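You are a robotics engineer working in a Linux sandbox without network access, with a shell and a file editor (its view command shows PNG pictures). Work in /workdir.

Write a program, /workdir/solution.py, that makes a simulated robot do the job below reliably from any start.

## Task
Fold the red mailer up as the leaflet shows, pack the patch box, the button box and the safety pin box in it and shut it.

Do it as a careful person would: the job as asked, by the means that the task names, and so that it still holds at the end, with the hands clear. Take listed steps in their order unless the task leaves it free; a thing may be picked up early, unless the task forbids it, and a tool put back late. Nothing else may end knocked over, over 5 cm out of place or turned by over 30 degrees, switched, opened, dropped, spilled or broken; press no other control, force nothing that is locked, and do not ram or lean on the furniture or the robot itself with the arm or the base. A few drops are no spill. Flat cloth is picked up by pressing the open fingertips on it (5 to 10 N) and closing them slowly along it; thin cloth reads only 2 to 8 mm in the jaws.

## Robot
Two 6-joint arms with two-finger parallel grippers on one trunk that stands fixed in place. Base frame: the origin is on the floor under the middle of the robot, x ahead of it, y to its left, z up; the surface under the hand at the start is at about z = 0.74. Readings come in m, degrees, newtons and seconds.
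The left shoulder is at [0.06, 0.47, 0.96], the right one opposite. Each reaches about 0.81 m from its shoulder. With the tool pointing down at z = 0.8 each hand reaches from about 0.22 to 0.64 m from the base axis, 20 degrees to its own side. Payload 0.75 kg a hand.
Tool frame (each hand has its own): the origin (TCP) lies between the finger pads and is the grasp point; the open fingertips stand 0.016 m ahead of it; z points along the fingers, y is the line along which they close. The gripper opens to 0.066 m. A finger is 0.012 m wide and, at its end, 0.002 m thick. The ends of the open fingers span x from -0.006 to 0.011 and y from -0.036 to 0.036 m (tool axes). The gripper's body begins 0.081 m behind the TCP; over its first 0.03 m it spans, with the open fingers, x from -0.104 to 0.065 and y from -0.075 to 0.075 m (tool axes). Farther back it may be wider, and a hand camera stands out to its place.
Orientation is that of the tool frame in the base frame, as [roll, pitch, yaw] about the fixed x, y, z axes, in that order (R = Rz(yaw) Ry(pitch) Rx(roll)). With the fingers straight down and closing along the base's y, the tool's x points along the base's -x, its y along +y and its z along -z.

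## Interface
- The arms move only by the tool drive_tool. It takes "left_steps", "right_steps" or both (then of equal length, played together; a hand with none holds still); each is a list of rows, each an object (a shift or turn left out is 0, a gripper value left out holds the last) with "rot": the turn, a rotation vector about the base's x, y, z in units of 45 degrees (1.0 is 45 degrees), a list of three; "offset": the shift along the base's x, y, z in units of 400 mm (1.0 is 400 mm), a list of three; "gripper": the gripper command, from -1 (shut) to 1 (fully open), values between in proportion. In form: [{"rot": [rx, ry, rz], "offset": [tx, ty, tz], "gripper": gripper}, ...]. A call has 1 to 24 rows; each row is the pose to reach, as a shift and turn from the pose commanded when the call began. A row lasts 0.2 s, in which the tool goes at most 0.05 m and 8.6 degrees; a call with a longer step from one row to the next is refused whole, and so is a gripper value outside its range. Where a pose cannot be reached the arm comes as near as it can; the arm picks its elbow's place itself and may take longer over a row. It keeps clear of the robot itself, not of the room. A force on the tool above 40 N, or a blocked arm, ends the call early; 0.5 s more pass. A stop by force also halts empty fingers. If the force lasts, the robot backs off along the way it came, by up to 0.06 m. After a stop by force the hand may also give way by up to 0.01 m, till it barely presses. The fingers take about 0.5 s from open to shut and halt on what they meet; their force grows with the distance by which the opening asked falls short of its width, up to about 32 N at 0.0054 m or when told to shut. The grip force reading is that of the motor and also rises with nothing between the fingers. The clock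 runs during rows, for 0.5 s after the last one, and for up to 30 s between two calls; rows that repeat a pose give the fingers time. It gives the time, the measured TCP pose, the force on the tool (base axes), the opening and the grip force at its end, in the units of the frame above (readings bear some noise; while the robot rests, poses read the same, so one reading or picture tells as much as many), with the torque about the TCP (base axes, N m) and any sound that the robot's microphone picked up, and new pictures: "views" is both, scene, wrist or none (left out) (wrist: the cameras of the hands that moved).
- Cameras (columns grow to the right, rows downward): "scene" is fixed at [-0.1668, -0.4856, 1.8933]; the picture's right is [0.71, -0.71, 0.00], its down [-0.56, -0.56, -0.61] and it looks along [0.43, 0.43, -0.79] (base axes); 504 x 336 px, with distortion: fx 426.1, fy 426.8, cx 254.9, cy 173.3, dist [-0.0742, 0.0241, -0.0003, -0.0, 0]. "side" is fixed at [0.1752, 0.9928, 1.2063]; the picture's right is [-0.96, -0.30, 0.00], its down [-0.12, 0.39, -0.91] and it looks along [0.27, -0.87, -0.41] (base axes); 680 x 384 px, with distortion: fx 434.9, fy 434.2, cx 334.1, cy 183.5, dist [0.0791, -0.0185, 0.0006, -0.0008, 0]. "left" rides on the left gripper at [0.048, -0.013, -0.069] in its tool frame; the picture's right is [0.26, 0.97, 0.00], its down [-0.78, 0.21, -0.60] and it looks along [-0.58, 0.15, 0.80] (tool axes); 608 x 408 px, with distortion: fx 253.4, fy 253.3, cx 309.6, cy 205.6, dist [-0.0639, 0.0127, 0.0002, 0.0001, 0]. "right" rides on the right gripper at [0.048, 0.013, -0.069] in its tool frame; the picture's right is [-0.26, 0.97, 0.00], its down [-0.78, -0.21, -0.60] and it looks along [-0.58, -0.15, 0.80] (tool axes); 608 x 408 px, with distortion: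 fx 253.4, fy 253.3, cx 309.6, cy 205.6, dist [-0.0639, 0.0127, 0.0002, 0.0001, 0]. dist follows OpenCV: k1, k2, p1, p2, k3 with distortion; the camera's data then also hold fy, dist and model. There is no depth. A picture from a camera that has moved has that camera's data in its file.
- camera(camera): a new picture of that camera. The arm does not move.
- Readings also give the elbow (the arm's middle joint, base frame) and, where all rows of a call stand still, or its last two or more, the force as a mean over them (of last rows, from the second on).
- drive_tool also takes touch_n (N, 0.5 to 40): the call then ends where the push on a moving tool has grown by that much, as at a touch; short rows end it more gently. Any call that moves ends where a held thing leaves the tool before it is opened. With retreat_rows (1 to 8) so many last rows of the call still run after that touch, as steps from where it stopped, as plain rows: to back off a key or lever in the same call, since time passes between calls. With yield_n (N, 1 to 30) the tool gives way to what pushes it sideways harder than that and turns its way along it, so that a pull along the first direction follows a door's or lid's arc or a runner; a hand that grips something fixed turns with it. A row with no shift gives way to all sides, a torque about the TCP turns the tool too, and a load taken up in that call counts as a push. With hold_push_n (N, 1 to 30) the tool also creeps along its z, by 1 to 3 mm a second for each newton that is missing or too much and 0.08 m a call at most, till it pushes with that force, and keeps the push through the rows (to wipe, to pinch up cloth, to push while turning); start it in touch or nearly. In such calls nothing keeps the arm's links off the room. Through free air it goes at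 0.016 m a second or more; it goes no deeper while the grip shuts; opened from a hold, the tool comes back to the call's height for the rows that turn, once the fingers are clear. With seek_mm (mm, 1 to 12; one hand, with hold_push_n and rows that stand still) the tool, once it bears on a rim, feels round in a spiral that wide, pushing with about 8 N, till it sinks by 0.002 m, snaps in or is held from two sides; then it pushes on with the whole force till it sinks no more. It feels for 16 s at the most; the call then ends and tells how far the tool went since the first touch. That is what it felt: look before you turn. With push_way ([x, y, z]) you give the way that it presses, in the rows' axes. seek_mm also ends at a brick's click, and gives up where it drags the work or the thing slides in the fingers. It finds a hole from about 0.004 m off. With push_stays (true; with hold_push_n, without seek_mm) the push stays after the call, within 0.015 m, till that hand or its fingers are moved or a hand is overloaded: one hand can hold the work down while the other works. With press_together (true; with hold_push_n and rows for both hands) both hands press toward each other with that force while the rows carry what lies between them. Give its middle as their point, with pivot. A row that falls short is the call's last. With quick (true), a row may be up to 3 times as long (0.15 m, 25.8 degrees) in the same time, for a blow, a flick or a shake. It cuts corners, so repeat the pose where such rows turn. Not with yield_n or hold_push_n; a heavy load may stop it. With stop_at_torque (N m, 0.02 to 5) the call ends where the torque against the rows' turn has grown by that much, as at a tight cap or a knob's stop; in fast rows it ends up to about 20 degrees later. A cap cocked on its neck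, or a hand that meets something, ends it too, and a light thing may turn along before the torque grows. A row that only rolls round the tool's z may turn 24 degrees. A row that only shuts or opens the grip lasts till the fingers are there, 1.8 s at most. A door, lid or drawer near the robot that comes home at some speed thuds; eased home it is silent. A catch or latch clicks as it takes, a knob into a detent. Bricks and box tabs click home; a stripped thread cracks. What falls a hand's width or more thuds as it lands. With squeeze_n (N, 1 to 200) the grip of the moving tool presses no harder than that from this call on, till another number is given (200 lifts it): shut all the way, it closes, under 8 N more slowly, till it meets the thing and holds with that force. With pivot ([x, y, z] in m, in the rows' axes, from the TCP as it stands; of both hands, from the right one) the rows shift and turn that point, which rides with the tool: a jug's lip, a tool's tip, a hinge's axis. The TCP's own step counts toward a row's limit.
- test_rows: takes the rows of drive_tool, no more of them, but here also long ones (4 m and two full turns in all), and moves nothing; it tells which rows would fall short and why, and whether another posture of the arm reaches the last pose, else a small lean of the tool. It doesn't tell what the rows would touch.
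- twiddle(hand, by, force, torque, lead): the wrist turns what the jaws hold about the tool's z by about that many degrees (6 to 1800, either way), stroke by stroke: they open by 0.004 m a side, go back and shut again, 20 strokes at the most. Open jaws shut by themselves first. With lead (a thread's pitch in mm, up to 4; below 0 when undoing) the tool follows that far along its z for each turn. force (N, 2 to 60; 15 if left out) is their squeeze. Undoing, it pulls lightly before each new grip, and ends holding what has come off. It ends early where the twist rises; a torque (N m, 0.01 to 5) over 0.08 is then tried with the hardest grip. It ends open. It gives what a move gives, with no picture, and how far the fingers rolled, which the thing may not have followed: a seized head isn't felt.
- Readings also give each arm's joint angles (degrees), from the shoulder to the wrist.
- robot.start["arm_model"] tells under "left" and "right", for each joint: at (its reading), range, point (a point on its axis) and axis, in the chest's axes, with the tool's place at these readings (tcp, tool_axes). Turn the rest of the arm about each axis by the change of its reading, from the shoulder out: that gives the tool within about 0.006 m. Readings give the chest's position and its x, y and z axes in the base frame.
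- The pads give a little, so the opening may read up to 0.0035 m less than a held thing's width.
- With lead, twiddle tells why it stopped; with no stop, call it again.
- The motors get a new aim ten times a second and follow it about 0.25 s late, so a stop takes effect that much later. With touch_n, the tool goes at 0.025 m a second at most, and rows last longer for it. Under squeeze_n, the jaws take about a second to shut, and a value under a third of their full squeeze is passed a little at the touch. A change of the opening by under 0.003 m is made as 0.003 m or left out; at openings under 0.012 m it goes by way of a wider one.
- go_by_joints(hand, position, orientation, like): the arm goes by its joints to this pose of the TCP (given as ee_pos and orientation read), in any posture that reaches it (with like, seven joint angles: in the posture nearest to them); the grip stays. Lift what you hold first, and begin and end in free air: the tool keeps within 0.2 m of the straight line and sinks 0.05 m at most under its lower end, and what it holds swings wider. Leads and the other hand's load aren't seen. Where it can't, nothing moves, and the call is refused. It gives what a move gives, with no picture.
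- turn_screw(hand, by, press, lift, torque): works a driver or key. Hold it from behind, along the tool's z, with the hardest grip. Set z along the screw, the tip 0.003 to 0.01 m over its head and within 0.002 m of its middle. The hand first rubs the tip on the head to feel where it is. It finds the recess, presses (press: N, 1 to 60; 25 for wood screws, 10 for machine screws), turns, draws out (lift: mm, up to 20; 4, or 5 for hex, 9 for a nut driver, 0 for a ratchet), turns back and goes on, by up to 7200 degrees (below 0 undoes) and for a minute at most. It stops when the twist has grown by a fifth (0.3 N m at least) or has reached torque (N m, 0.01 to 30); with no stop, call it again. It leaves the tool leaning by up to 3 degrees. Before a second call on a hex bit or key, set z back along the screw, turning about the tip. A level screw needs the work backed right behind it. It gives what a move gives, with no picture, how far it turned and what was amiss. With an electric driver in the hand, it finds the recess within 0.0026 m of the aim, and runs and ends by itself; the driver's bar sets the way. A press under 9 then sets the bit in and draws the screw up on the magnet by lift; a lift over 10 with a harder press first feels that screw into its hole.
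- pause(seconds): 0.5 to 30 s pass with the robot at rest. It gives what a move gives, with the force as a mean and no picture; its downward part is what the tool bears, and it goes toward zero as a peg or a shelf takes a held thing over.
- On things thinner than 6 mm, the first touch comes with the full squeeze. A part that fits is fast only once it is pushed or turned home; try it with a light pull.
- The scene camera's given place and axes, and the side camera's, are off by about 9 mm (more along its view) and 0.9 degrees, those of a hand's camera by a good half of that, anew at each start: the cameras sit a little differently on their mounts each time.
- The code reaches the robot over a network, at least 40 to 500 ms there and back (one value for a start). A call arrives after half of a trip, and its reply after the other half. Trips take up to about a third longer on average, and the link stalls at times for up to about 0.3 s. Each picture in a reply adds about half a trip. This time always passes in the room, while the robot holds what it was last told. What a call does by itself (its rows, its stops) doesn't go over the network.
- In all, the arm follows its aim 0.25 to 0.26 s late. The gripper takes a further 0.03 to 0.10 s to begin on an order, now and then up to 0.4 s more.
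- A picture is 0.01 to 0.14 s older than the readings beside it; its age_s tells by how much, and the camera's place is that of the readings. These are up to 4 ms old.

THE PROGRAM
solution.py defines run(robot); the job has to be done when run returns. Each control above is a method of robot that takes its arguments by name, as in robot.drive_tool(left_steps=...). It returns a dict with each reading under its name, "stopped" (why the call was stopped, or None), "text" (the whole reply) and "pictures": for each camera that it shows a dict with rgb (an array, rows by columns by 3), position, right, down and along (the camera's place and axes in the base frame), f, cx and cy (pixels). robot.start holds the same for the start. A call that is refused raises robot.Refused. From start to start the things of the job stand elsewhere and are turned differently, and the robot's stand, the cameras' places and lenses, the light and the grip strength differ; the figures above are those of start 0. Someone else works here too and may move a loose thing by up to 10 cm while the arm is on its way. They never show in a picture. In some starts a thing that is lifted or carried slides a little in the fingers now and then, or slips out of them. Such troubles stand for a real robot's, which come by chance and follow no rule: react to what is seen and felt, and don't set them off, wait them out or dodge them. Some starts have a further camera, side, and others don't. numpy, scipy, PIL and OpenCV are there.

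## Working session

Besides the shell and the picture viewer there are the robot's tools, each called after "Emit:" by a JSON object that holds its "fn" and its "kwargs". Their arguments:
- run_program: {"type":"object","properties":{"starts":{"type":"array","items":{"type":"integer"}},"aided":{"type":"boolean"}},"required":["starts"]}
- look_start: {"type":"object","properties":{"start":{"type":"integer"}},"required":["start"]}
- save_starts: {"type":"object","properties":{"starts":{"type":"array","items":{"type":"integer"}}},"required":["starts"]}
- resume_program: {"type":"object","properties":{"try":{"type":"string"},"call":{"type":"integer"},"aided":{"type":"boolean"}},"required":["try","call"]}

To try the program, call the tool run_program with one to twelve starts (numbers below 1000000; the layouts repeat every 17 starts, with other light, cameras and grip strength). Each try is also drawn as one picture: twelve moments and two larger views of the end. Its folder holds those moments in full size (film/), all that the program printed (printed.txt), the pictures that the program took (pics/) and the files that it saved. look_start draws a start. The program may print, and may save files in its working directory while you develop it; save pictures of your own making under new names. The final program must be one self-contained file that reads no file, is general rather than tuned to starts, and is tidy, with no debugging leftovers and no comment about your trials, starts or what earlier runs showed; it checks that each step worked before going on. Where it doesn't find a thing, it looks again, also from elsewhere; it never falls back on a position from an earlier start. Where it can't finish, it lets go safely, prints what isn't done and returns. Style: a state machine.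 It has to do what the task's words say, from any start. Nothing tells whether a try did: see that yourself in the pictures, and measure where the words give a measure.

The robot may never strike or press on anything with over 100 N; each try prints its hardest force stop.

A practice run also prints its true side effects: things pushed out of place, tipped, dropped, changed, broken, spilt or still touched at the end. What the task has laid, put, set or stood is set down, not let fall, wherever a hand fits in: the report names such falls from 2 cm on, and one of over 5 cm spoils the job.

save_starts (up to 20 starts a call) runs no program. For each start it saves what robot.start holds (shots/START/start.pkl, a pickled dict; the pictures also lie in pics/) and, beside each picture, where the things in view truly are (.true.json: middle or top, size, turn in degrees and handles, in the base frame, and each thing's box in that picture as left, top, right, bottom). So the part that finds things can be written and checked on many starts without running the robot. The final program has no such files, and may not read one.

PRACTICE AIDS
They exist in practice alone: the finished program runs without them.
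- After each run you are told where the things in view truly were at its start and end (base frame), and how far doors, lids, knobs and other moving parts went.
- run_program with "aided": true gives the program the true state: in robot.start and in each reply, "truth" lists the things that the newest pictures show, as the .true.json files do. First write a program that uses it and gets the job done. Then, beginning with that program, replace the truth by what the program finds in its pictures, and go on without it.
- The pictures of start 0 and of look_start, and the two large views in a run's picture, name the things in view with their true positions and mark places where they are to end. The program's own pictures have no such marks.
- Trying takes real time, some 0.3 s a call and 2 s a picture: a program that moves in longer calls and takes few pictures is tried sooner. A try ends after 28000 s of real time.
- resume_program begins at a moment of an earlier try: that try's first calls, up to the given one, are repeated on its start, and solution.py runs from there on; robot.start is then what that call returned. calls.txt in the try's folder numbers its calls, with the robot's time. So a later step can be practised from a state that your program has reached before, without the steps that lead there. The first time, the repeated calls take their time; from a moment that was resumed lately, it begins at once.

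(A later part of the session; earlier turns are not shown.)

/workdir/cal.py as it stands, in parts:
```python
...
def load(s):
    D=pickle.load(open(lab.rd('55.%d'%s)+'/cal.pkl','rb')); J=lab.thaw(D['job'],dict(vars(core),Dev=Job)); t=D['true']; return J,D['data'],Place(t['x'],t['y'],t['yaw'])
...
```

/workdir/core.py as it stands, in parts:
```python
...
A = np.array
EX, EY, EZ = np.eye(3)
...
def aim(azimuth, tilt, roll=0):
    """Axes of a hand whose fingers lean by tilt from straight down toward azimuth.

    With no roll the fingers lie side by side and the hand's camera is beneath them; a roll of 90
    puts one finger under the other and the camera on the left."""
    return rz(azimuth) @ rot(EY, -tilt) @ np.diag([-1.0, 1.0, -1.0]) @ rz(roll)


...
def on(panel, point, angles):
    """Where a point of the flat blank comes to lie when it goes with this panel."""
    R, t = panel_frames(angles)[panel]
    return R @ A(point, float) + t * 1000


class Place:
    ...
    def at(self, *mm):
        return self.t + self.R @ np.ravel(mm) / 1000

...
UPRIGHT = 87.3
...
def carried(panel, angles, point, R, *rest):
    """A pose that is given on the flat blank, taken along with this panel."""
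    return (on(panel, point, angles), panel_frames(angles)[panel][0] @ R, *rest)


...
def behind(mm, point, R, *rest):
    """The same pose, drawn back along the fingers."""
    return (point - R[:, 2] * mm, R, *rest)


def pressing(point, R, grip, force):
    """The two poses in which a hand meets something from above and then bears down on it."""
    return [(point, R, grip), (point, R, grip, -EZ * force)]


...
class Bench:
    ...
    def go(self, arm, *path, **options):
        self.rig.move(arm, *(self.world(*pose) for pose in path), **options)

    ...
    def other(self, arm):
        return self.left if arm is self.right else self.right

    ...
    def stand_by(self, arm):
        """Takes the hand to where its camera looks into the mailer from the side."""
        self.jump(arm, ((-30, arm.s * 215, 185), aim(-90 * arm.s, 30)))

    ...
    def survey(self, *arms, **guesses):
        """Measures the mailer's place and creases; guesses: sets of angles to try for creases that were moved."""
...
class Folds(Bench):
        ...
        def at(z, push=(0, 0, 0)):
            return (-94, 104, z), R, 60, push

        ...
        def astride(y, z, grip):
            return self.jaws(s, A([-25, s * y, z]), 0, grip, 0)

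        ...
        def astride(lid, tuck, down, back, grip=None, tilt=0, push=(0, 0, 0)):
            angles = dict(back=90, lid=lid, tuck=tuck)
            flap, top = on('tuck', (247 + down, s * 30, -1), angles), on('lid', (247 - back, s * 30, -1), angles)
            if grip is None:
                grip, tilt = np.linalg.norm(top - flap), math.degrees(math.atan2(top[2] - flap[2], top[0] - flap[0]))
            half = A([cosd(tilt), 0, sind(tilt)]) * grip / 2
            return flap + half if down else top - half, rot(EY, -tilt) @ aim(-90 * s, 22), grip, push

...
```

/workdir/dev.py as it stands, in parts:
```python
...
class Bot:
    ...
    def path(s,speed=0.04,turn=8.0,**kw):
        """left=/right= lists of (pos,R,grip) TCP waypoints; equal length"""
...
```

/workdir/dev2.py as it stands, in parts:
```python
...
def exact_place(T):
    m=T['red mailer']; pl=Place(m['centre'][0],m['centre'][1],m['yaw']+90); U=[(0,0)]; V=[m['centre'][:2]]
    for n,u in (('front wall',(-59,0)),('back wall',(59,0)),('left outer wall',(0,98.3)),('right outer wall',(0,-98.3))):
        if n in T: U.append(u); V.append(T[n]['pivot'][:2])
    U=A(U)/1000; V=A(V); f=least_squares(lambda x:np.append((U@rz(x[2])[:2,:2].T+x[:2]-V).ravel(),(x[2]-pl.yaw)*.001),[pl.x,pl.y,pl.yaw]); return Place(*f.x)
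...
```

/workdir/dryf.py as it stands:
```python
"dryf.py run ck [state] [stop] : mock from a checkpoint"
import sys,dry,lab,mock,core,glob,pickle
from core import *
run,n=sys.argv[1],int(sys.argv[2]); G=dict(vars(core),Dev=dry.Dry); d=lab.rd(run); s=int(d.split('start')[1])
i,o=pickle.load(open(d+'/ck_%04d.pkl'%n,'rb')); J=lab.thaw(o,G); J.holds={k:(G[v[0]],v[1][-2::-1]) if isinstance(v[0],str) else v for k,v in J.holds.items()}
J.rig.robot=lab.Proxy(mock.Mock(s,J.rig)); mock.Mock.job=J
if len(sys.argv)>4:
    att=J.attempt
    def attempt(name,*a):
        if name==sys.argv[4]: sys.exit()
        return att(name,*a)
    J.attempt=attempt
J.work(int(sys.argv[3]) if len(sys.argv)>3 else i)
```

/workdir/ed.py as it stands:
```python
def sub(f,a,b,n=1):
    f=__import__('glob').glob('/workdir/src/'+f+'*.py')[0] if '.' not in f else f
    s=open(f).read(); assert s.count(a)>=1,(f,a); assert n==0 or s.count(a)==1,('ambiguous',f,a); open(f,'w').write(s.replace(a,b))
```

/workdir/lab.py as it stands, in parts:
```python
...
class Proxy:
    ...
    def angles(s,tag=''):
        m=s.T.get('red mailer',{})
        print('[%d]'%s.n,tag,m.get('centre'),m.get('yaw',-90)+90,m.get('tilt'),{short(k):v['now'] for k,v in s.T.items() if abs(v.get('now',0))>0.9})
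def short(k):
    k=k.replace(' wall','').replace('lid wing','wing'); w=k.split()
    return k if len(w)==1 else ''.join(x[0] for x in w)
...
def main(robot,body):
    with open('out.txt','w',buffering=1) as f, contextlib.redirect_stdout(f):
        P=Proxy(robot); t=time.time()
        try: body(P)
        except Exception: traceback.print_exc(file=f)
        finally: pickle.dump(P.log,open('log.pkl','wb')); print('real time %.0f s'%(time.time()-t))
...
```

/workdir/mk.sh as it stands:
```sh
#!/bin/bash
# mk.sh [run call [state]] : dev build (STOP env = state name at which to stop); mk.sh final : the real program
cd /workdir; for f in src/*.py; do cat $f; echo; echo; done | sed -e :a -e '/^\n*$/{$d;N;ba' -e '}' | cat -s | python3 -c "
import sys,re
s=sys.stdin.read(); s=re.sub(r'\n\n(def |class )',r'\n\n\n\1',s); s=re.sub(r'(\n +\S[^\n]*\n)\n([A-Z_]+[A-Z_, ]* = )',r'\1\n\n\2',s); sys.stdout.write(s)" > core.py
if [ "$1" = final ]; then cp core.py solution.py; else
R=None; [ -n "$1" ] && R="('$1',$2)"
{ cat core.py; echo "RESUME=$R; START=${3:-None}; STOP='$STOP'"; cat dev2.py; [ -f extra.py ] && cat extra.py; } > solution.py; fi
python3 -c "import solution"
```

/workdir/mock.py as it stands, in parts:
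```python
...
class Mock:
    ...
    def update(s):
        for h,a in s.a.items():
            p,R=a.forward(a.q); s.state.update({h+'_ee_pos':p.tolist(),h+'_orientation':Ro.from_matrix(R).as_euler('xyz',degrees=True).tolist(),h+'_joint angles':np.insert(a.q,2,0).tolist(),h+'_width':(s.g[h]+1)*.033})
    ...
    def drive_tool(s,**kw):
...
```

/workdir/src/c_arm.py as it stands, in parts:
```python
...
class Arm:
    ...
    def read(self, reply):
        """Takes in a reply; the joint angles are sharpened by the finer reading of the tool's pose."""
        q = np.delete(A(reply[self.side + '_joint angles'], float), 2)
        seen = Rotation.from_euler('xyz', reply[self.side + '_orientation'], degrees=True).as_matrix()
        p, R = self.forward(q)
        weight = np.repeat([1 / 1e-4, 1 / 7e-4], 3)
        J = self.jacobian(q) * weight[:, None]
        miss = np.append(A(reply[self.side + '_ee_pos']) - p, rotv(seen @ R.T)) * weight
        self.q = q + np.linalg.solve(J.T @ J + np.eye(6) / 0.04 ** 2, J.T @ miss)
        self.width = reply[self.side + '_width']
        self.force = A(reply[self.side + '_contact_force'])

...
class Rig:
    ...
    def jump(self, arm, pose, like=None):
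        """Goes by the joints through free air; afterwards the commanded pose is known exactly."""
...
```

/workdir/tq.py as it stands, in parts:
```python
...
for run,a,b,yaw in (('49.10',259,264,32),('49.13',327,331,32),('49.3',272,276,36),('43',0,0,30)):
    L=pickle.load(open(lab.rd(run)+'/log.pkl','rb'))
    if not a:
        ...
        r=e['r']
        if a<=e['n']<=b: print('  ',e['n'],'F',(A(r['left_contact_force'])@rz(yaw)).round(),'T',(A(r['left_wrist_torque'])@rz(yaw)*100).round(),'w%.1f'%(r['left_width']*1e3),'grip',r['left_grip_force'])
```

```bash
cd /workdir && cat > gf.py <<'EOF'
"gf.py run a b side: grip details"
import sys,pickle,numpy as np,lab
h=sys.argv[4]
for e in pickle.load(open(lab.rd(sys.argv[1])+'/log.pkl','rb')):
    r=e['r']
    if int(sys.argv[2])<=e['n']<=int(sys.argv[3]) and h+'_steps' in e['kw']:
        T={lab.short(t['name'].replace('red mailer ','')):t.get('now') for t in r.get('truth') or []}
        print(e['n'],len(e['kw'][h+'_steps']),'g%.1f'%((e['kw'][h+'_steps'][-1]['gripper']+1)*33),{k:v for k,v in e['kw'].items() if 'steps' not in k},'w%.1f G%.1f'%(r[h+'_width']*1e3,r[h+'_grip_force']),np.round(r[h+'_contact_force']),'z%.1f'%(r[h+'_ee_pos'][2]*1e3-756),*['%s=%.1f'%(k,T[k]) for k in ('front','back',h[0]+'o',h[0]+'t',h[0]+'i') if k in T])
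EOF
python3 gf.py 56 395 410 right; echo; python3 gf.py 38 286 330 left | tail -12;echo; python3 gf.py 39 300 330 left; echo; python3 gf.py 40 372 392 right; echo; python3 gf.py 47 0 999 right | tail -12
```

```text
395 20 g31.6 {} w31.4 G0.9 [-2. -4.  2.] z22.2 front=89.8 back=84.6 ro=89.3 rt=92.0 ri=64.8
396 5 g0.0 {} w8.3 G22.2 [ 1.  2. -2.] z24.5 front=89.7 back=84.6 ro=90.0 rt=69.9 ri=110.2
397 5 g0.0 {'squeeze_n': 4} w8.3 G23.0 [ 2.  4. -3.] z24.7 front=89.7 back=84.5 ro=90.0 rt=69.8 ri=110.2
398 5 g0.0 {} w8.4 G23.0 [-5. -5. 21.] z24.4 front=89.7 back=84.5 ro=90.3 rt=70.0 ri=110.1
399 4 g24.0 {'squeeze_n': 200} w24.4 G0.0 [1. 1. 2.] z13.8 front=89.7 back=84.5 ro=89.9 rt=69.3 ri=109.6
400 8 g40.0 {} w40.4 G0.1 [-0. -0. -3.] z118.8 back=84.5 ro=89.9 rt=69.2 ri=109.6
405 5 g0.0 {} w0.0 G23.5 [-0.  1.  2.] z82.1 back=84.5 ro=89.9 rt=69.2 ri=109.5
406 3 g0.0 {} w0.0 G23.5 [-3. -4.  0.] z79.5 back=84.5 ro=89.9 rt=69.2 ri=109.5
407 3 g0.0 {} w0.0 G23.3 [-4. -3.  0.] z80.2 back=84.5 ro=89.9 rt=69.2 ri=109.5
408 3 g0.0 {} w0.0 G23.2 [ 3.  5. -1.] z79.5 back=84.5 ro=89.9 rt=69.2 ri=109.5
409 8 g0.0 {} w0.0 G23.4 [ 0. -1. 32.] z74.4 back=84.5 ro=90.3 rt=68.9 ri=109.9
410 10 g0.0 {} w0.0 G23.3 [ 0. -1. -2.] z116.6 back=84.5 ro=51.4 rt=48.1 ri=64.8

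290 9 g66.0 {} w65.8 G0.1 [-0.  2. -3.] z99.6 front=87.1 back=83.1 lo=73.5 lt=1.8 li=17.2
291 9 g66.0 {} w65.6 G0.0 [-2.  3.  1.] z94.3 front=87.1 lo=90.3 lt=11.8 li=30.9
292 5 g66.0 {} w65.6 G0.0 [-2.  4.  2.] z84.2 front=87.1 back=83.1 lo=90.3 lt=28.6 li=40.7
293 4 g66.0 {} w65.8 G0.0 [-1.  4.  2.] z72.3 front=87.1 back=83.1 lo=90.3 lt=45.2 li=43.3
294 6 g62.3 {} w62.7 G0.1 [-2.  3.  1.] z47.5 front=87.1 back=83.1 lo=90.3 lt=70.9 li=43.3
295 5 g46.3 {} w45.5 G0.8 [-2.  3.  3.] z29.2 front=87.1 back=83.5 lo=90.2 lt=83.2 li=57.9
296 4 g31.6 {} w30.4 G1.0 [-1.  4.  3.] z24.5 front=87.1 back=83.9 lo=90.2 lt=88.1 li=69.7
297 5 g0.0 {} w8.1 G30.6 [ 3. -5. -6.] z26.1 front=87.0 back=83.9 lo=90.0 lt=70.3 li=109.8
300 5 g0.0 {'squeeze_n': 4} w9.0 G6.3 [ 3. -4. -6.] z26.2 front=87.0 back=83.9 lo=89.9 lt=70.3 li=109.8
301 5 g0.0 {'squeeze_n': 4} w9.5 G3.0 [0. 0. 6.] z20.0 front=87.0 back=83.9 lo=89.8 lt=77.6 li=102.6
303 4 g24.0 {'squeeze_n': 200} w24.2 G0.1 [ 2. -2. -1.] z19.5 front=87.0 back=83.8 lo=89.7 lt=77.3 li=102.0
304 7 g40.0 {} w40.3 G0.1 [ 0.  0. -2.] z100.5 front=87.0 back=83.8 lo=89.7 lt=77.3 li=102.0

307 4 g0.0 {} w0.0 G23.6 [ 2. -1.  1.] z85.2 front=87.0 back=83.8 lo=89.7 lt=77.3 li=102.0
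308 3 g0.0 {} w0.0 G23.7 [0. 0. 1.] z84.3 front=87.0 back=83.8 lo=89.7 lt=77.3 li=102.0
309 3 g0.0 {} w0.0 G23.5 [-1. -1.  1.] z83.9 front=87.0 back=83.8 lo=89.7 lt=77.3 li=102.0
310 3 g0.0 {} w0.0 G23.4 [ 3. -4. -1.] z85.6 front=87.0 back=83.8 lo=89.7 lt=77.3 li=102.0
311 5 g0.0 {} w0.0 G23.5 [ 0. -0.  2.] z76.4 front=87.0 back=83.8 lo=89.7 lt=77.3 li=102.0
312 3 g0.0 {} w0.0 G23.5 [-2. -1.  4.] z73.3 front=87.0 back=83.8 lo=89.7 lt=77.5 li=101.8
313 3 g0.0 {} w0.0 G23.6 [ 3. -3.  6.] z73.0 front=87.0 back=83.8 lo=89.7 lt=80.2 li=99.2
314 4 g0.0 {} w0.0 G23.0 [ 4. -6. 13.] z72.8 front=87.0 back=85.5 lo=89.6 lt=80.3 li=99.0
315 4 g0.0 {} w0.0 G23.2 [  8. -10.  19.] z72.6 front=87.1 back=85.7 lo=89.6 lt=82.0 li=97.4
317 11 g0.0 {} w0.0 G23.8 [ 0.  0. -3.] z101.7 front=87.5 lo=89.6 lt=82.7 li=96.7

372 9 g66.0 {} w65.8 G0.0 [-2. -4.  1.] z89.3 front=88.4 ro=90.3 rt=10.8 ri=30.1
373 5 g66.0 {} w65.8 G0.1 [-0. -4.  2.] z81.7 front=88.4 ro=90.3 rt=27.0 ri=40.9
374 4 g66.0 {} w65.8 G0.1 [-2. -4.  3.] z70.2 front=88.4 ro=90.3 rt=42.4 ri=46.1
375 6 g62.3 {} w62.9 G0.5 [-2. -3.  4.] z45.9 front=88.4 back=88.3 ro=90.3 rt=68.3 ri=47.4
376 5 g46.3 {} w45.5 G0.3 [-2. -3.  2.] z26.9 front=88.4 back=88.3 ro=88.7 rt=94.9 ri=47.4
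377 4 g31.6 {} w31.9 G0.4 [-2. -3.  2.] z22.7 front=88.4 back=88.3 ro=89.7 rt=98.7 ri=58.1
378 5 g0.0 {} w8.1 G31.6 [ 4.  8. -2.] z25.8 front=87.7 ro=89.9 rt=72.4 ri=107.8
381 5 g0.0 {'squeeze_n': 4} w9.0 G5.1 [ 4.  8. -4.] z25.8 front=87.7 back=87.6 ro=89.9 rt=72.4 ri=107.7
382 5 g0.0 {'squeeze_n': 4} w9.5 G3.4 [-1.  0.  7.] z20.0 front=88.6 back=88.6 ro=89.7 rt=80.4 ri=99.9
384 4 g24.0 {'squeeze_n': 200} w24.2 G0.1 [0. 0. 2.] z14.2 front=88.9 back=88.8 ro=89.7 rt=80.4 ri=99.0
385 7 g40.0 {} w40.3 G0.0 [-1. -1. -2.] z100.4 front=89.0 ro=89.7 rt=80.4 ri=99.0
387 20 g0.0 {} w0.0 G25.2 [1. 1. 2.] z84.7 front=89.1 ro=89.7 rt=80.4 ri=99.0
388 8 g0.0 {} w0.0 G25.0 [ 3.  4. 26.] z75.1 front=89.1 ro=89.6 rt=89.7 ri=89.8
389 10 g0.0 {} w0.0 G24.9 [ 0. -1. -3.] z109.4 front=89.2 ro=89.6 rt=89.7 ri=89.7

372 9 g66.0 {} w65.8 G0.0 [-0. -1. -2.] z93.6 ro=73.1 rt=1.9 ri=15.7
373 9 g66.0 {} w65.8 G0.0 [-2. -5.  1.] z89.8 ro=90.4 rt=12.2 ri=28.8
374 5 g66.0 {} w65.8 G0.1 [-3. -5.  2.] z81.3 ro=90.4 rt=32.1 ri=36.2
375 4 g66.0 {} w65.8 G0.1 [-2. -4.  2.] z70.1 front=91.7 ro=90.3 rt=51.2 ri=37.1
376 6 g62.3 {} w62.9 G0.4 [-2. -4.  2.] z46.6 front=91.2 ro=90.3 rt=65.2 ri=50.3
377 5 g46.3 {} w45.5 G0.3 [-2. -2.  3.] z27.5 front=91.1 ro=90.1 rt=67.0 ri=76.8
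378 4 g31.6 {} w31.7 G0.5 [-2. -2.  2.] z22.6 front=91.1 ro=90.1 rt=67.1 ri=92.5
379 5 g0.0 {} w8.1 G31.6 [ 3. 10. -5.] z23.0 front=91.2 ro=90.1 rt=66.7 ri=113.2
380 5 g0.0 {'squeeze_n': 4} w9.0 G5.7 [ 2.  8. -4.] z23.5 front=91.2 ro=90.1 rt=66.6 ri=113.3
381 5 g0.0 {} w9.0 G6.3 [-4.  1. 10.] z21.1 front=91.2 ro=90.1 rt=66.5 ri=113.4
382 4 g24.0 {'squeeze_n': 200} w24.2 G1.1 [-1. -0.  2.] z14.4 front=91.2 ro=90.0 rt=64.1 ri=112.3
383 8 g40.0 {} w40.0 G0.0 [ 0. -1. -2.] z120.0 ro=51.3 rt=38.0 ri=66.3
```

```bash
cd /workdir && python3 -c "
import pickle,lab
for r,ns in (('56',(396,397)),('47',(379,380))):
  for e in pickle.load(open(lab.rd(r)+'/log.pkl','rb')):
    if e['n'] in ns: print(r,e['n'],[ (round(x['gripper'],4),[round(v*400,2) for v in x['offset']]) for x in e['kw']['right_steps']]); print([l[:150] for l in e['r']['text'].split('\n') if not l.startswith(('left','right','chest','truth','time'))][:4])
"; python3 gf.py 56 0 999 left | grep -E 'G[12][0-9]' | head -3; python3 gf.py 49.10 0 130 right | grep -E 'squeeze' | head -4;  python3 gf.py 49.13 0 130 right | grep -E 'squeeze' | head -4
```

```text
56 396 [(-0.5758, [0.83, -5.84, -1.8]), (-1.0, [4.17, -9.82, 16.66]), (-1.0, [4.17, -9.82, 16.66]), (-1.0, [4.17, -9.82, 16.66]), (-1.0, [4.17, -9.82, 16.66])]
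[]
56 397 [(-1.0, [-0.0, 0.0, 0.0]), (-1.0, [-0.0, 0.0, 0.0]), (-1.0, [-0.0, 0.0, 0.0]), (-1.0, [-0.0, 0.0, 0.0]), (-1.0, [-0.0, 0.0, 0.0])]
[]
47 379 [(-0.5758, [0.47, -5.96, -1.85]), (-1.0, [3.76, -9.96, 16.67]), (-1.0, [3.76, -9.96, 16.67]), (-1.0, [3.76, -9.96, 16.67]), (-1.0, [3.76, -9.96, 16.67])]
[]
47 380 [(-1.0, [0.0, -0.0, 0.0]), (-1.0, [-0.0, 0.0, 0.0]), (-1.0, [0.0, 0.0, 0.0]), (-1.0, [-0.0, 0.0, 0.0]), (-1.0, [0.0, -0.0, 0.0])]
[]
69 5 g0.0 {'squeeze_n': 10} w45.0 G7.9 [1. 0. 8.] z-3.5 front=0.0 ro=-0.0 rt=0.0 ri=0.0
79 4 g58.0 {'squeeze_n': 200} w58.0 G0.0 [-1. -1.  1.] z-0.6 front=0.0 back=-0.0 rt=0.0 ri=0.0
89 5 g0.0 {'squeeze_n': 10} w50.9 G8.1 [-1. -1.  6.] z-1.3 front=0.0 ro=-0.0 rt=0.0 ri=0.0
99 4 g64.0 {'squeeze_n': 200} w63.9 G0.2 [1. 0. 1.] z0.7 front=0.0 back=-0.0
70 5 g0.0 {'squeeze_n': 10} w44.8 G8.2 [ 1. -2.  6.] z-0.4 front=0.0 ro=-0.0 rt=0.0 ri=0.0
80 4 g58.0 {'squeeze_n': 200} w57.7 G0.0 [-2. -2.  6.] z0.8 front=0.0 back=-0.0 ri=0.0
93 5 g0.0 {'squeeze_n': 10} w50.7 G8.6 [-0. -1.  5.] z1.9 front=0.0 ro=-0.0 rt=0.0 ri=0.0
103 4 g64.0 {'squeeze_n': 200} w63.6 G0.1 [-2. -2.  7.] z1.1 front=0.0 back=-0.0 rt=0.0 ri=0.0
```

```bash
cd /workdir && cat > solution.py <<'EOF'
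import sys; sys.path.insert(0,'/workdir')
import lab, numpy as np
def body(P):
    def g(mm,n=5,dz=0,**k):
        r=P.drive_tool(right_steps=[dict(gripper=mm/33-1,offset=[0,0,dz/400*(i+1)/n]) for i in range(n)],**k); T=P.ALL
        print(mm,n,dz,k,'w%.1f G%.1f'%(r['right_width']*1e3,r['right_grip_force']),np.round(r['right_contact_force']),'z%.1f'%(r['right_ee_pos'][2]*1e3),*['%.1f'%T['right '+k]['now'] for k in ('outer wall','wall top','inner wall')],'t%.1f'%r['time_s'])
    g(0,squeeze_n=4); g(0,squeeze_n=4); g(0.3,squeeze_n=4); g(0,squeeze_n=200)
    g(0,squeeze_n=8); g(0,squeeze_n=5);  g(0,squeeze_n=200); g(0)
    g(8); g(8); g(0); g(9); g(0); g(7); g(0); g(4,squeeze_n=4); g(0,squeeze_n=200); g(8.5); g(8.5,dz=-12)
def run(robot): lab.main(robot,body)
EOF
```

```text
(no output)
```

Emit:
{"fn": "resume_program", "kwargs": {"try": "056_start10", "call": 396, "aided": true}}

```text
start 10: the program ran to its end; ended at 732 s after 19 calls; force stops 0; side effects: kit box is still touched; kit box left back ear is still touched; kit box right side is still touched; kit box right inner is still touched; picture: runs/057_start10/film.png
truly, at the start (base frame, m): red mailer middle [0.422, 0.262, 0.741], turned -85.0 degrees; patch box middle [0.42, -0.115, 0.748], turned -75.0 degrees; red mailer inside top [0.426, 0.262, 0.743], turned -85.0 degrees; button box middle [0.332, -0.127, 0.748], turned -79.0 degrees; safety pin box middle [0.519, -0.101, 0.748], turned -88.0 degrees; red mailer front wall middle [0.327, 0.254, 0.741], turned to 0.0 degrees (shut 90.0, open 0.0); red mailer right outer wall middle [0.433, 0.127, 0.741], turned to -0.0 degrees (shut 90.0, open 0.0); red mailer back wall middle [0.518, 0.27, 0.741], turned to -0.0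 degrees (shut 90.0, open 0.0); red mailer right front ear middle [0.338, 0.133, 0.741], turned to -0.0 degrees (shut 90.0, open 0.0); red mailer right back ear middle [0.526, 0.148, 0.741], turned to 0.0 degrees (shut 90.0, open 0.0); red mailer right wall top middle [0.436, 0.088, 0.741], turned to 0.0 degrees (shut 90.0, open 0.0); red mailer left outer wall middle [0.412, 0.396, 0.741], turned to -0.0 degrees (shut 90.0, open 0.0); red mailer left front ear middle [0.319, 0.375, 0.741], turned to -0.0 degrees (shut 90.0, open 0.0); red mailer right inner wall middle [0.439, 0.048, 0.741], turned to 0.0 degrees (shut 90.0, open 0.0); red mailer left back ear middle [0.506, 0.39, 0.741], turned to 0.0 degrees (shut 90.0, open 0.0); red mailer lid middle [0.611, 0.277, 0.741], turned to -0.0 degrees (shut 90.0, open 0.0)
truly, at the end (base frame, m): red mailer middle [0.373, 0.005, 0.741], turned -89.0 degrees; patch box middle [0.497, -0.352, 0.748], turned 0.0 degrees; red mailer inside top [0.377, 0.005, 0.743], turned -89.0 degrees; button box middle [0.507, -0.277, 0.748], turned 1.0 degrees; safety pin box middle [0.541, -0.214, 0.748], turned 0.0 degrees; red mailer right front ear middle [0.342, -0.091, 0.777], turned to 90.0 degrees (shut 90.0, open 0.0); red mailer right inner wall middle [0.375, -0.087, 0.78], turned to 107.2 degrees (shut 90.0, open 0.0); red mailer right outer wall middle [0.375, -0.093, 0.778], turned to 90.3 degrees (shut 90.0, open 0.0); red mailer left back ear middle [0.408, 0.1, 0.779], turned to 89.5 degrees (shut 90.0, open 0.0); red mailer right wall top middle [0.375, -0.09, 0.816], turned to 72.8 degrees (shut 90.0, open 0.0); red mailer left front ear middle [0.339, 0.099, 0.777], turned to 89.6 degrees (shut 90.0, open 0.0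); red mailer left outer wall middle [0.371, 0.14, 0.742], turned to 0.5 degrees (shut 90.0, open 0.0); red mailer right back ear middle [0.411, -0.09, 0.779], turned to 90.0 degrees (shut 90.0, open 0.0); red mailer left wall top middle [0.371, 0.18, 0.742], turned to 0.6 degrees (shut 90.0, open 0.0); red mailer front wall middle [0.314, 0.004, 0.778], turned to 89.7 degrees (shut 90.0, open 0.0); red mailer back wall middle [0.436, 0.006, 0.778], turned to 84.5 degrees (shut 90.0, open 0.0)
truly, parts that move: red mailer front wall turns from 90 (shut) to 0 (open) degrees: 0 at the start, 0 to 90.1 on the way, 89.7 at the end; red mailer right outer wall turns from 90 (shut) to 0 (open) degrees: -0 at the start, -0 to 90.3 on the way, 90.3 at the end; red mailer back wall turns from 90 (shut) to 0 (open) degrees: -0 at the start, -0 to 84.7 on the way, 84.5 at the end; red mailer right front ear turns from 90 (shut) to 0 (open) degrees: -0 at the start, -0 to 91.4 on the way, 90 at the end; red mailer right back ear turns from 90 (shut) to 0 (open) degrees: 0 at the start, 0 to 92.2 on the way, 90 at the end; red mailer right wall top turns from 90 (shut) to 0 (open) degrees: 0 at the start, 0 to 92 on the way, 72.8 at the end; red mailer left outer wall turns from 90 (shut) to 0 (open) degrees: -0 at the start, -0 to 6.2 on the way, 0.5 at the end; red mailer left front ear turns from 90 (shut) to 0 (open) degrees: -0 at the start, -0 to 91 on the way, 89.6 at the end
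```

```bash
cd /workdir && cut -c1-200 runs/057*/out.txt
```

```text
0 5 0 {'squeeze_n': 4} w8.3 G23.0 [ 1.  3. -2.] z780.6 90.0 69.8 110.2 t703.1
0 5 0 {'squeeze_n': 4} w8.3 G22.7 [ 0.  4. -3.] z780.8 90.0 69.7 110.3 t704.6
0.3 5 0 {'squeeze_n': 4} w8.3 G23.1 [ 0.  3. -3.] z781.0 90.0 69.7 110.4 t706.2
0 5 0 {'squeeze_n': 200} w8.3 G22.7 [ 0.  2. -1.] z780.9 90.0 69.6 110.4 t707.7
0 5 0 {'squeeze_n': 8} w8.3 G22.8 [ 1.  3. -2.] z781.1 90.0 69.6 110.5 t709.3
0 5 0 {'squeeze_n': 5} w8.3 G22.8 [ 1.  3. -2.] z781.2 90.0 69.5 110.5 t710.9
0 5 0 {'squeeze_n': 200} w8.3 G22.3 [ 1.  3. -2.] z781.3 90.0 69.5 110.5 t712.4
0 5 0 {} w8.3 G22.6 [ 0.  3. -3.] z781.6 90.0 69.5 110.6 t714.0
8 5 0 {} w8.3 G22.8 [ 1.  2. -3.] z781.7 90.0 69.4 110.6 t715.6
8 5 0 {} w8.3 G22.5 [ 1.  2. -3.] z781.8 90.0 69.4 110.7 t717.1
0 5 0 {} w8.3 G22.3 [ 1.  2. -2.] z782.0 90.0 69.3 110.7 t718.7
9 5 0 {} w9.8 G3.3 [ 2.  4. -0.] z781.8 89.9 69.1 109.9 t720.2
0 5 0 {} w8.3 G31.6 [1. 1. 0.] z781.9 90.0 70.6 109.5 t722.0
7 5 0 {} w8.8 G8.9 [-0.  1.  0.] z782.1 90.0 70.5 109.5 t723.6
0 5 0 {} w8.3 G33.1 [ 3.  4. -1.] z781.9 90.0 70.5 109.5 t725.4
4 5 0 {'squeeze_n': 4} w9.0 G6.0 [1. 1. 0.] z782.1 90.0 70.5 109.5 t726.9
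0 5 0 {'squeeze_n': 200} w8.3 G32.7 [-0.  1.  1.] z782.5 90.0 70.5 109.6 t728.7
8.5 5 0 {} w9.2 G2.3 [0. 2. 0.] z782.7 90.0 69.4 110.6 t730.2
8.5 5 -12 {} w9.3 G3.2 [-3. -3.  5.] z781.6 90.3 72.8 107.3 t731.8
real time 60 s
```

```bash
cd /workdir
cat > /tmp/e3.py <<'EOF'
import sys; sys.path.insert(0,'/workdir')
from ed import sub
sub('c_',"""        self.width = reply[self.side + '_width']
""","""        self.width, self.squeeze = reply[self.side + '_width'], reply[self.side + '_grip_force']
""")
sub('d_','''    R = aim(0, 0, -90 * s)
    found, upright = (on('front', (-113, s * 60, 1.5), dict(front=a)) for a in (angles['front'], UPRIGHT))
    way = [((-80, s * 150, 160), R, 36), (found + EZ * 60, R, 36), (found, R, 36)]
    return way, [(found, R, 0)] * 3 + pressing(upright, R, 0, 5)
''','''    found, upright = (carried('front', dict(front=a), (-113, s * 60, 1.5), aim(0, 90, -90 * s))
                      for a in (angles['front'], UPRIGHT - 1))
    way = [((-80, s * 150, 160), found[1], 36), behind(60, *found, 36), (*found, 36)]
    return way, [(*found, 0)] * 3 + pressing(*upright, 0, 5)
''')
sub('d_','A([11, s * 95, 4])','A([10, s * 95, 5])')
sub('e_','''squeeze_n=4)
''','''squeeze_n=4)
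            if arm.squeeze > 12:
                self.go(arm, *[astride(95, 21, 12)] * 3, *[astride(95, 21, 0)] * 7)
''')
sub('e_','''        self.angles.update({outer: 90, top: 90, inner: 90})
        self.stand_by(arm)
        self.survey(arm)
        return self.rig.clicks >= 2 * sum(self.angles[k] > 70 for k in ('li', 'ri'))''','''        self.stand_by(arm)
        self.survey(arm, **{outer: (90, 50), top: (90, 47), inner: (90, 64)})
        return self.angles[outer] > 82 and self.rig.clicks > clicks''')
sub('e_','''        self.jump(arm, at(120))
        self.go(arm, at(120), at(84))''','''        clicks = self.rig.clicks
        self.jump(arm, at(120))
        self.go(arm, at(120), at(84))''')
sub('e_',"round_wall if self.angles[other.side[0] + 'i'] > 70","round_wall if self.angles[other.side[0] + 'o'] > 80")
sub('g_',"self.lock_side_wall, [arm], None)","self.lock_side_wall, [arm], f'roll the {arm.side} wall')")
EOF
python3 /tmp/e3.py; ./mk.sh && python3 dryf.py 54 355 18 'pack the patch box' 2>&1 | tail; ./mk.sh 54 355
```

```text
lock the right wall
roll the right wall
      ~ jump R.rail-table=4
      ~ drive R.rail-table=-17 R.q5=122
lock the right wall
roll the right wall
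      ~ jump R.rail-table=4
      ~ drive R.rail-table=-17 R.q5=122
lock the right wall
Gave up: could not lock the right wall. Not done: lock the right wall, raise the left wall, roll the left wall, lock the left wall, pack the patch box, stow the patch box, pack the button box, stow the button box, pack the safety pin box, stow the safety pin box, fold the tuck flap, fold the right wing, fold the left wing, shut the lid.
```

Emit:
{"fn": "resume_program", "kwargs": {"try": "054_start10", "call": 355, "aided": true}}

```text
start 10: the program ran to its end; ended at 867 s after 132 calls; force stops 7, the hardest at 48 N; side effects: none; picture: runs/058_start10/film.png
truly, at the start (base frame, m): red mailer middle [0.422, 0.262, 0.741], turned -85.0 degrees; patch box middle [0.42, -0.115, 0.748], turned -75.0 degrees; red mailer inside top [0.426, 0.262, 0.743], turned -85.0 degrees; button box middle [0.332, -0.127, 0.748], turned -79.0 degrees; safety pin box middle [0.519, -0.101, 0.748], turned -88.0 degrees; red mailer front wall middle [0.327, 0.254, 0.741], turned to 0.0 degrees (shut 90.0, open 0.0); red mailer right outer wall middle [0.433, 0.127, 0.741], turned to -0.0 degrees (shut 90.0, open 0.0); red mailer back wall middle [0.518, 0.27, 0.741], turned to -0.0 degrees (shut 90.0, open 0.0); red mailer right front ear middle [0.338, 0.133, 0.741], turned to -0.0 degrees (shut 90.0, open 0.0); red mailer right back ear middle [0.526, 0.148, 0.741], turned to 0.0 degrees (shut 90.0, open 0.0); red mailer right wall top middle [0.436, 0.088, 0.741], turned to 0.0 degrees (shut 90.0, open 0.0); red mailer left outer wall middle [0.412, 0.396, 0.741], turned to -0.0 degrees (shut 90.0, open 0.0); red mailer left front ear middle [0.319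, 0.375, 0.741], turned to -0.0 degrees (shut 90.0, open 0.0); red mailer right inner wall middle [0.439, 0.048, 0.741], turned to 0.0 degrees (shut 90.0, open 0.0); red mailer left back ear middle [0.506, 0.39, 0.741], turned to 0.0 degrees (shut 90.0, open 0.0); red mailer lid middle [0.611, 0.277, 0.741], turned to -0.0 degrees (shut 90.0, open 0.0)
truly, at the end (base frame, m): red mailer middle [0.393, -0.001, 0.741], turned -90.0 degrees; patch box middle [0.497, -0.352, 0.748], turned 0.0 degrees; red mailer inside top [0.397, -0.001, 0.743], turned -90.0 degrees; button box middle [0.507, -0.277, 0.748], turned 1.0 degrees; safety pin box middle [0.541, -0.214, 0.748], turned 0.0 degrees; red mailer right lid wing middle [0.465, -0.116, 0.87], turned to -1.2 degrees (shut 90.0, open 0.0); red mailer left lid wing middle [0.465, 0.113, 0.871], turned to -0.0 degrees (shut 90.0, open 0.0); red mailer right wall top middle [0.392, -0.096, 0.815], turned to 78.6 degrees (shut 90.0, open 0.0); red mailer left wall top middle [0.393, 0.094, 0.815], turned to 90.2 degrees (shut 90.0, open 0.0); red mailer right front ear middle [0.359, -0.096, 0.777], turned to 89.5 degrees (shut 90.0, open 0.0); red mailer left front ear middle [0.36, 0.094, 0.777], turned to 89.5 degrees (shut 90.0, open 0.0); tea towel middle [0.452, 0.651, 0.76], its own corners [[0.495, 0.638, 0.741], [0.531, 0.758, 0.742], [0.454, 0.738, 0.742], [0.337, 0.594, 0.741]], 24% lying open; red mailer right outer wall middle [0.392, -0.1, 0.778], turned to 89.7 degrees (shut 90.0, open 0.0); red mailer left outer wall middle [0.393, 0.097, 0.778], turned to 89.6 degrees (shut 90.0, open 0.0); red mailer right inner wall middle [0.392, -0.093, 0.78], turned to 100.7 degrees (shut 90.0, open 0.0); red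 mailer left inner wall middle [0.393, 0.09, 0.779], turned to 89.3 degrees (shut 90.0, open 0.0)
truly, parts that move: red mailer front wall turns from 90 (shut) to 0 (open) degrees: 0 at the start, 0 to 89.9 on the way, 89.5 at the end; red mailer right outer wall turns from 90 (shut) to 0 (open) degrees: -0 at the start, -0 to 90.3 on the way, 89.7 at the end; red mailer back wall turns from 90 (shut) to 0 (open) degrees: -0 at the start, -0 to 89.5 on the way, 89.5 at the end; red mailer right front ear turns from 90 (shut) to 0 (open) degrees: -0 at the start, -0 to 91.4 on the way, 89.5 at the end; red mailer right back ear turns from 90 (shut) to 0 (open) degrees: 0 at the start, 0 to 92.5 on the way, 89.5 at the end; red mailer right wall top turns from 90 (shut) to 0 (open) degrees: 0 at the start, 0 to 85.1 on the way, 78.6 at the end; red mailer left outer wall turns from 90 (shut) to 0 (open) degrees: -0 at the start, -0 to 90.3 on the way, 89.6 at the end; red mailer left front ear turns from 90 (shut) to 0 (open) degrees: -0 at the start, -0 to 91 on the way, 89.5 at the end
```

```bash
cd /workdir && cut -c1-200 runs/058*/out.txt | grep -v '^Stopped while'
```

```text
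recal 0.67
[355] t=619 #18 raise the right wall
   [361] survey (0.376 0.003 -1) err 1.1 1.6 -0.4 h656/1188 v0.7 front=91/90 back=85/85 lid=-12/-11
   [370] width 1.9
   [372] width 1.8
   [379] survey (0.377 0.005 -0) err 1.6 1.6 -0.4 h629/1115 v0.7 front=86/85 back=83/83 lid=-12/-11 ro=45/45 ri=3/1
[379] t=669 #19 roll the right wall
   [390] width 8.3
   [397] survey (0.377 0.006 0) err 0.4 1.8 -0.7 h261/566 v1.4 front=86/85 back=83/83 lid=-11/-11 ro=90/90 rt=80/76 ri=100/103
[397] t=704 #20 lock the right wall
   [403] heard: click, click
   [408] survey (0.377 0.006 0) err 2.6 3.2 -0.6 h332/791 v1.2 front=89/88 back=83/83 lid=-11/-11 ro=83/90 rt=90/84 ri=90/96
[408] t=721 #21 raise the left wall
   [414] survey (0.377 0.006 -0) err 1.3 0.9 -0.4 h667/1131 v0.7 front=89/88 back=84/83 lid=-12/-11 ro=83/90 rt=90/84 ri=90/96
   [425] width 1.9
   [427] width 1.8
   [434] survey (0.375 0.002 -0) err 0.3 1.7 -0.5 h629/987 v0.6 front=88/87 back=88/88 lid=-11/-12 lo=46/46 li=1/1 ro=83/90 rt=90/84 ri=90/96
[434] t=772 #22 roll the left wall
   [444] width 8.3
   [446] heard: click, click
   [451] survey (0.374 0.001 -1) err 0.6 2.1 -0.8 h341/571 v0.8 front=89/89 back=88/88 lid=-11/-12 lo=91/90 lt=81/81 li=101/99 ro=83/90 rt=90/85 ri=90/96
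[451] t=803 #23 lock the left wall
   [459] survey (0.374 0.000 -1) err 0.4 1.0 -0.3 h371/758 v1.0 front=89/89 back=88/89 lid=-10/-12 lo=89/90 lt=90/90 li=90/89 ro=83/90 ri=90/95
   FAILED lock the left wall front=89 back=89 lid=-12 lfe=90 lbe=90 lo=90 lt=90 li=89 rfe=90 rbe=90 ro=90 rt=85 ri=95
[459] t=816 #22 roll the left wall
   [462] stopped: stopped in row 3 (left hand): the force on the tool passed its limit at 43 N (the readings are from after the stop); the commanded pose is n
   FAILED roll the left wall front=89 back=89 lid=-12 lfe=90 lbe=90 lo=90 lt=90 li=89 rfe=90 rbe=90 ro=90 rt=85 ri=96
[465] t=827 #22 roll the left wall
   [466] stopped: stopped (left hand): the force on the tool passed its limit at 40 N (the readings are from after the stop); the commanded pose is now the me
   [468] stopped: stopped in row 5 (left hand): the force on the tool passed its limit at 43 N (the readings are from after the stop); the commanded pose is n
   FAILED roll the left wall front=89 back=89 lid=-12 lfe=90 lbe=90 lo=90 lt=90 li=89 rfe=90 rbe=90 ro=90 rt=83 ri=97
[471] t=837 #22 roll the left wall
   [472] stopped: stopped (left hand): the force on the tool passed its limit at 40 N (the readings are from after the stop); the commanded pose is now the me
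   [474] stopped: stopped in row 6 (left hand): the force on the tool passed its limit at 48 N (the readings are from after the stop); the commanded pose is n
   FAILED roll the left wall front=89 back=89 lid=-12 lfe=90 lbe=90 lo=90 lt=90 li=89 rfe=90 rbe=90 ro=90 rt=80 ri=100
[477] t=848 #22 roll the left wall
   [478] stopped: stopped (left hand): the force on the tool passed its limit at 40 N (the readings are from after the stop); the commanded pose is now the me
   [480] stopped: stopped in row 6 (left hand): the force on the tool passed its limit at 41 N (the readings are from after the stop); the commanded pose is n
   FAILED roll the left wall front=89 back=89 lid=-12 lfe=90 lbe=90 lo=90 lt=90 li=89 rfe=90 rbe=90 ro=90 rt=79 ri=101
Gave up: could not roll the left wall. Not done: roll the left wall, lock the left wall, pack the patch box, stow the patch box, pack the button box, stow the button box, pack the safety pin box, stow
real time 408 s
```

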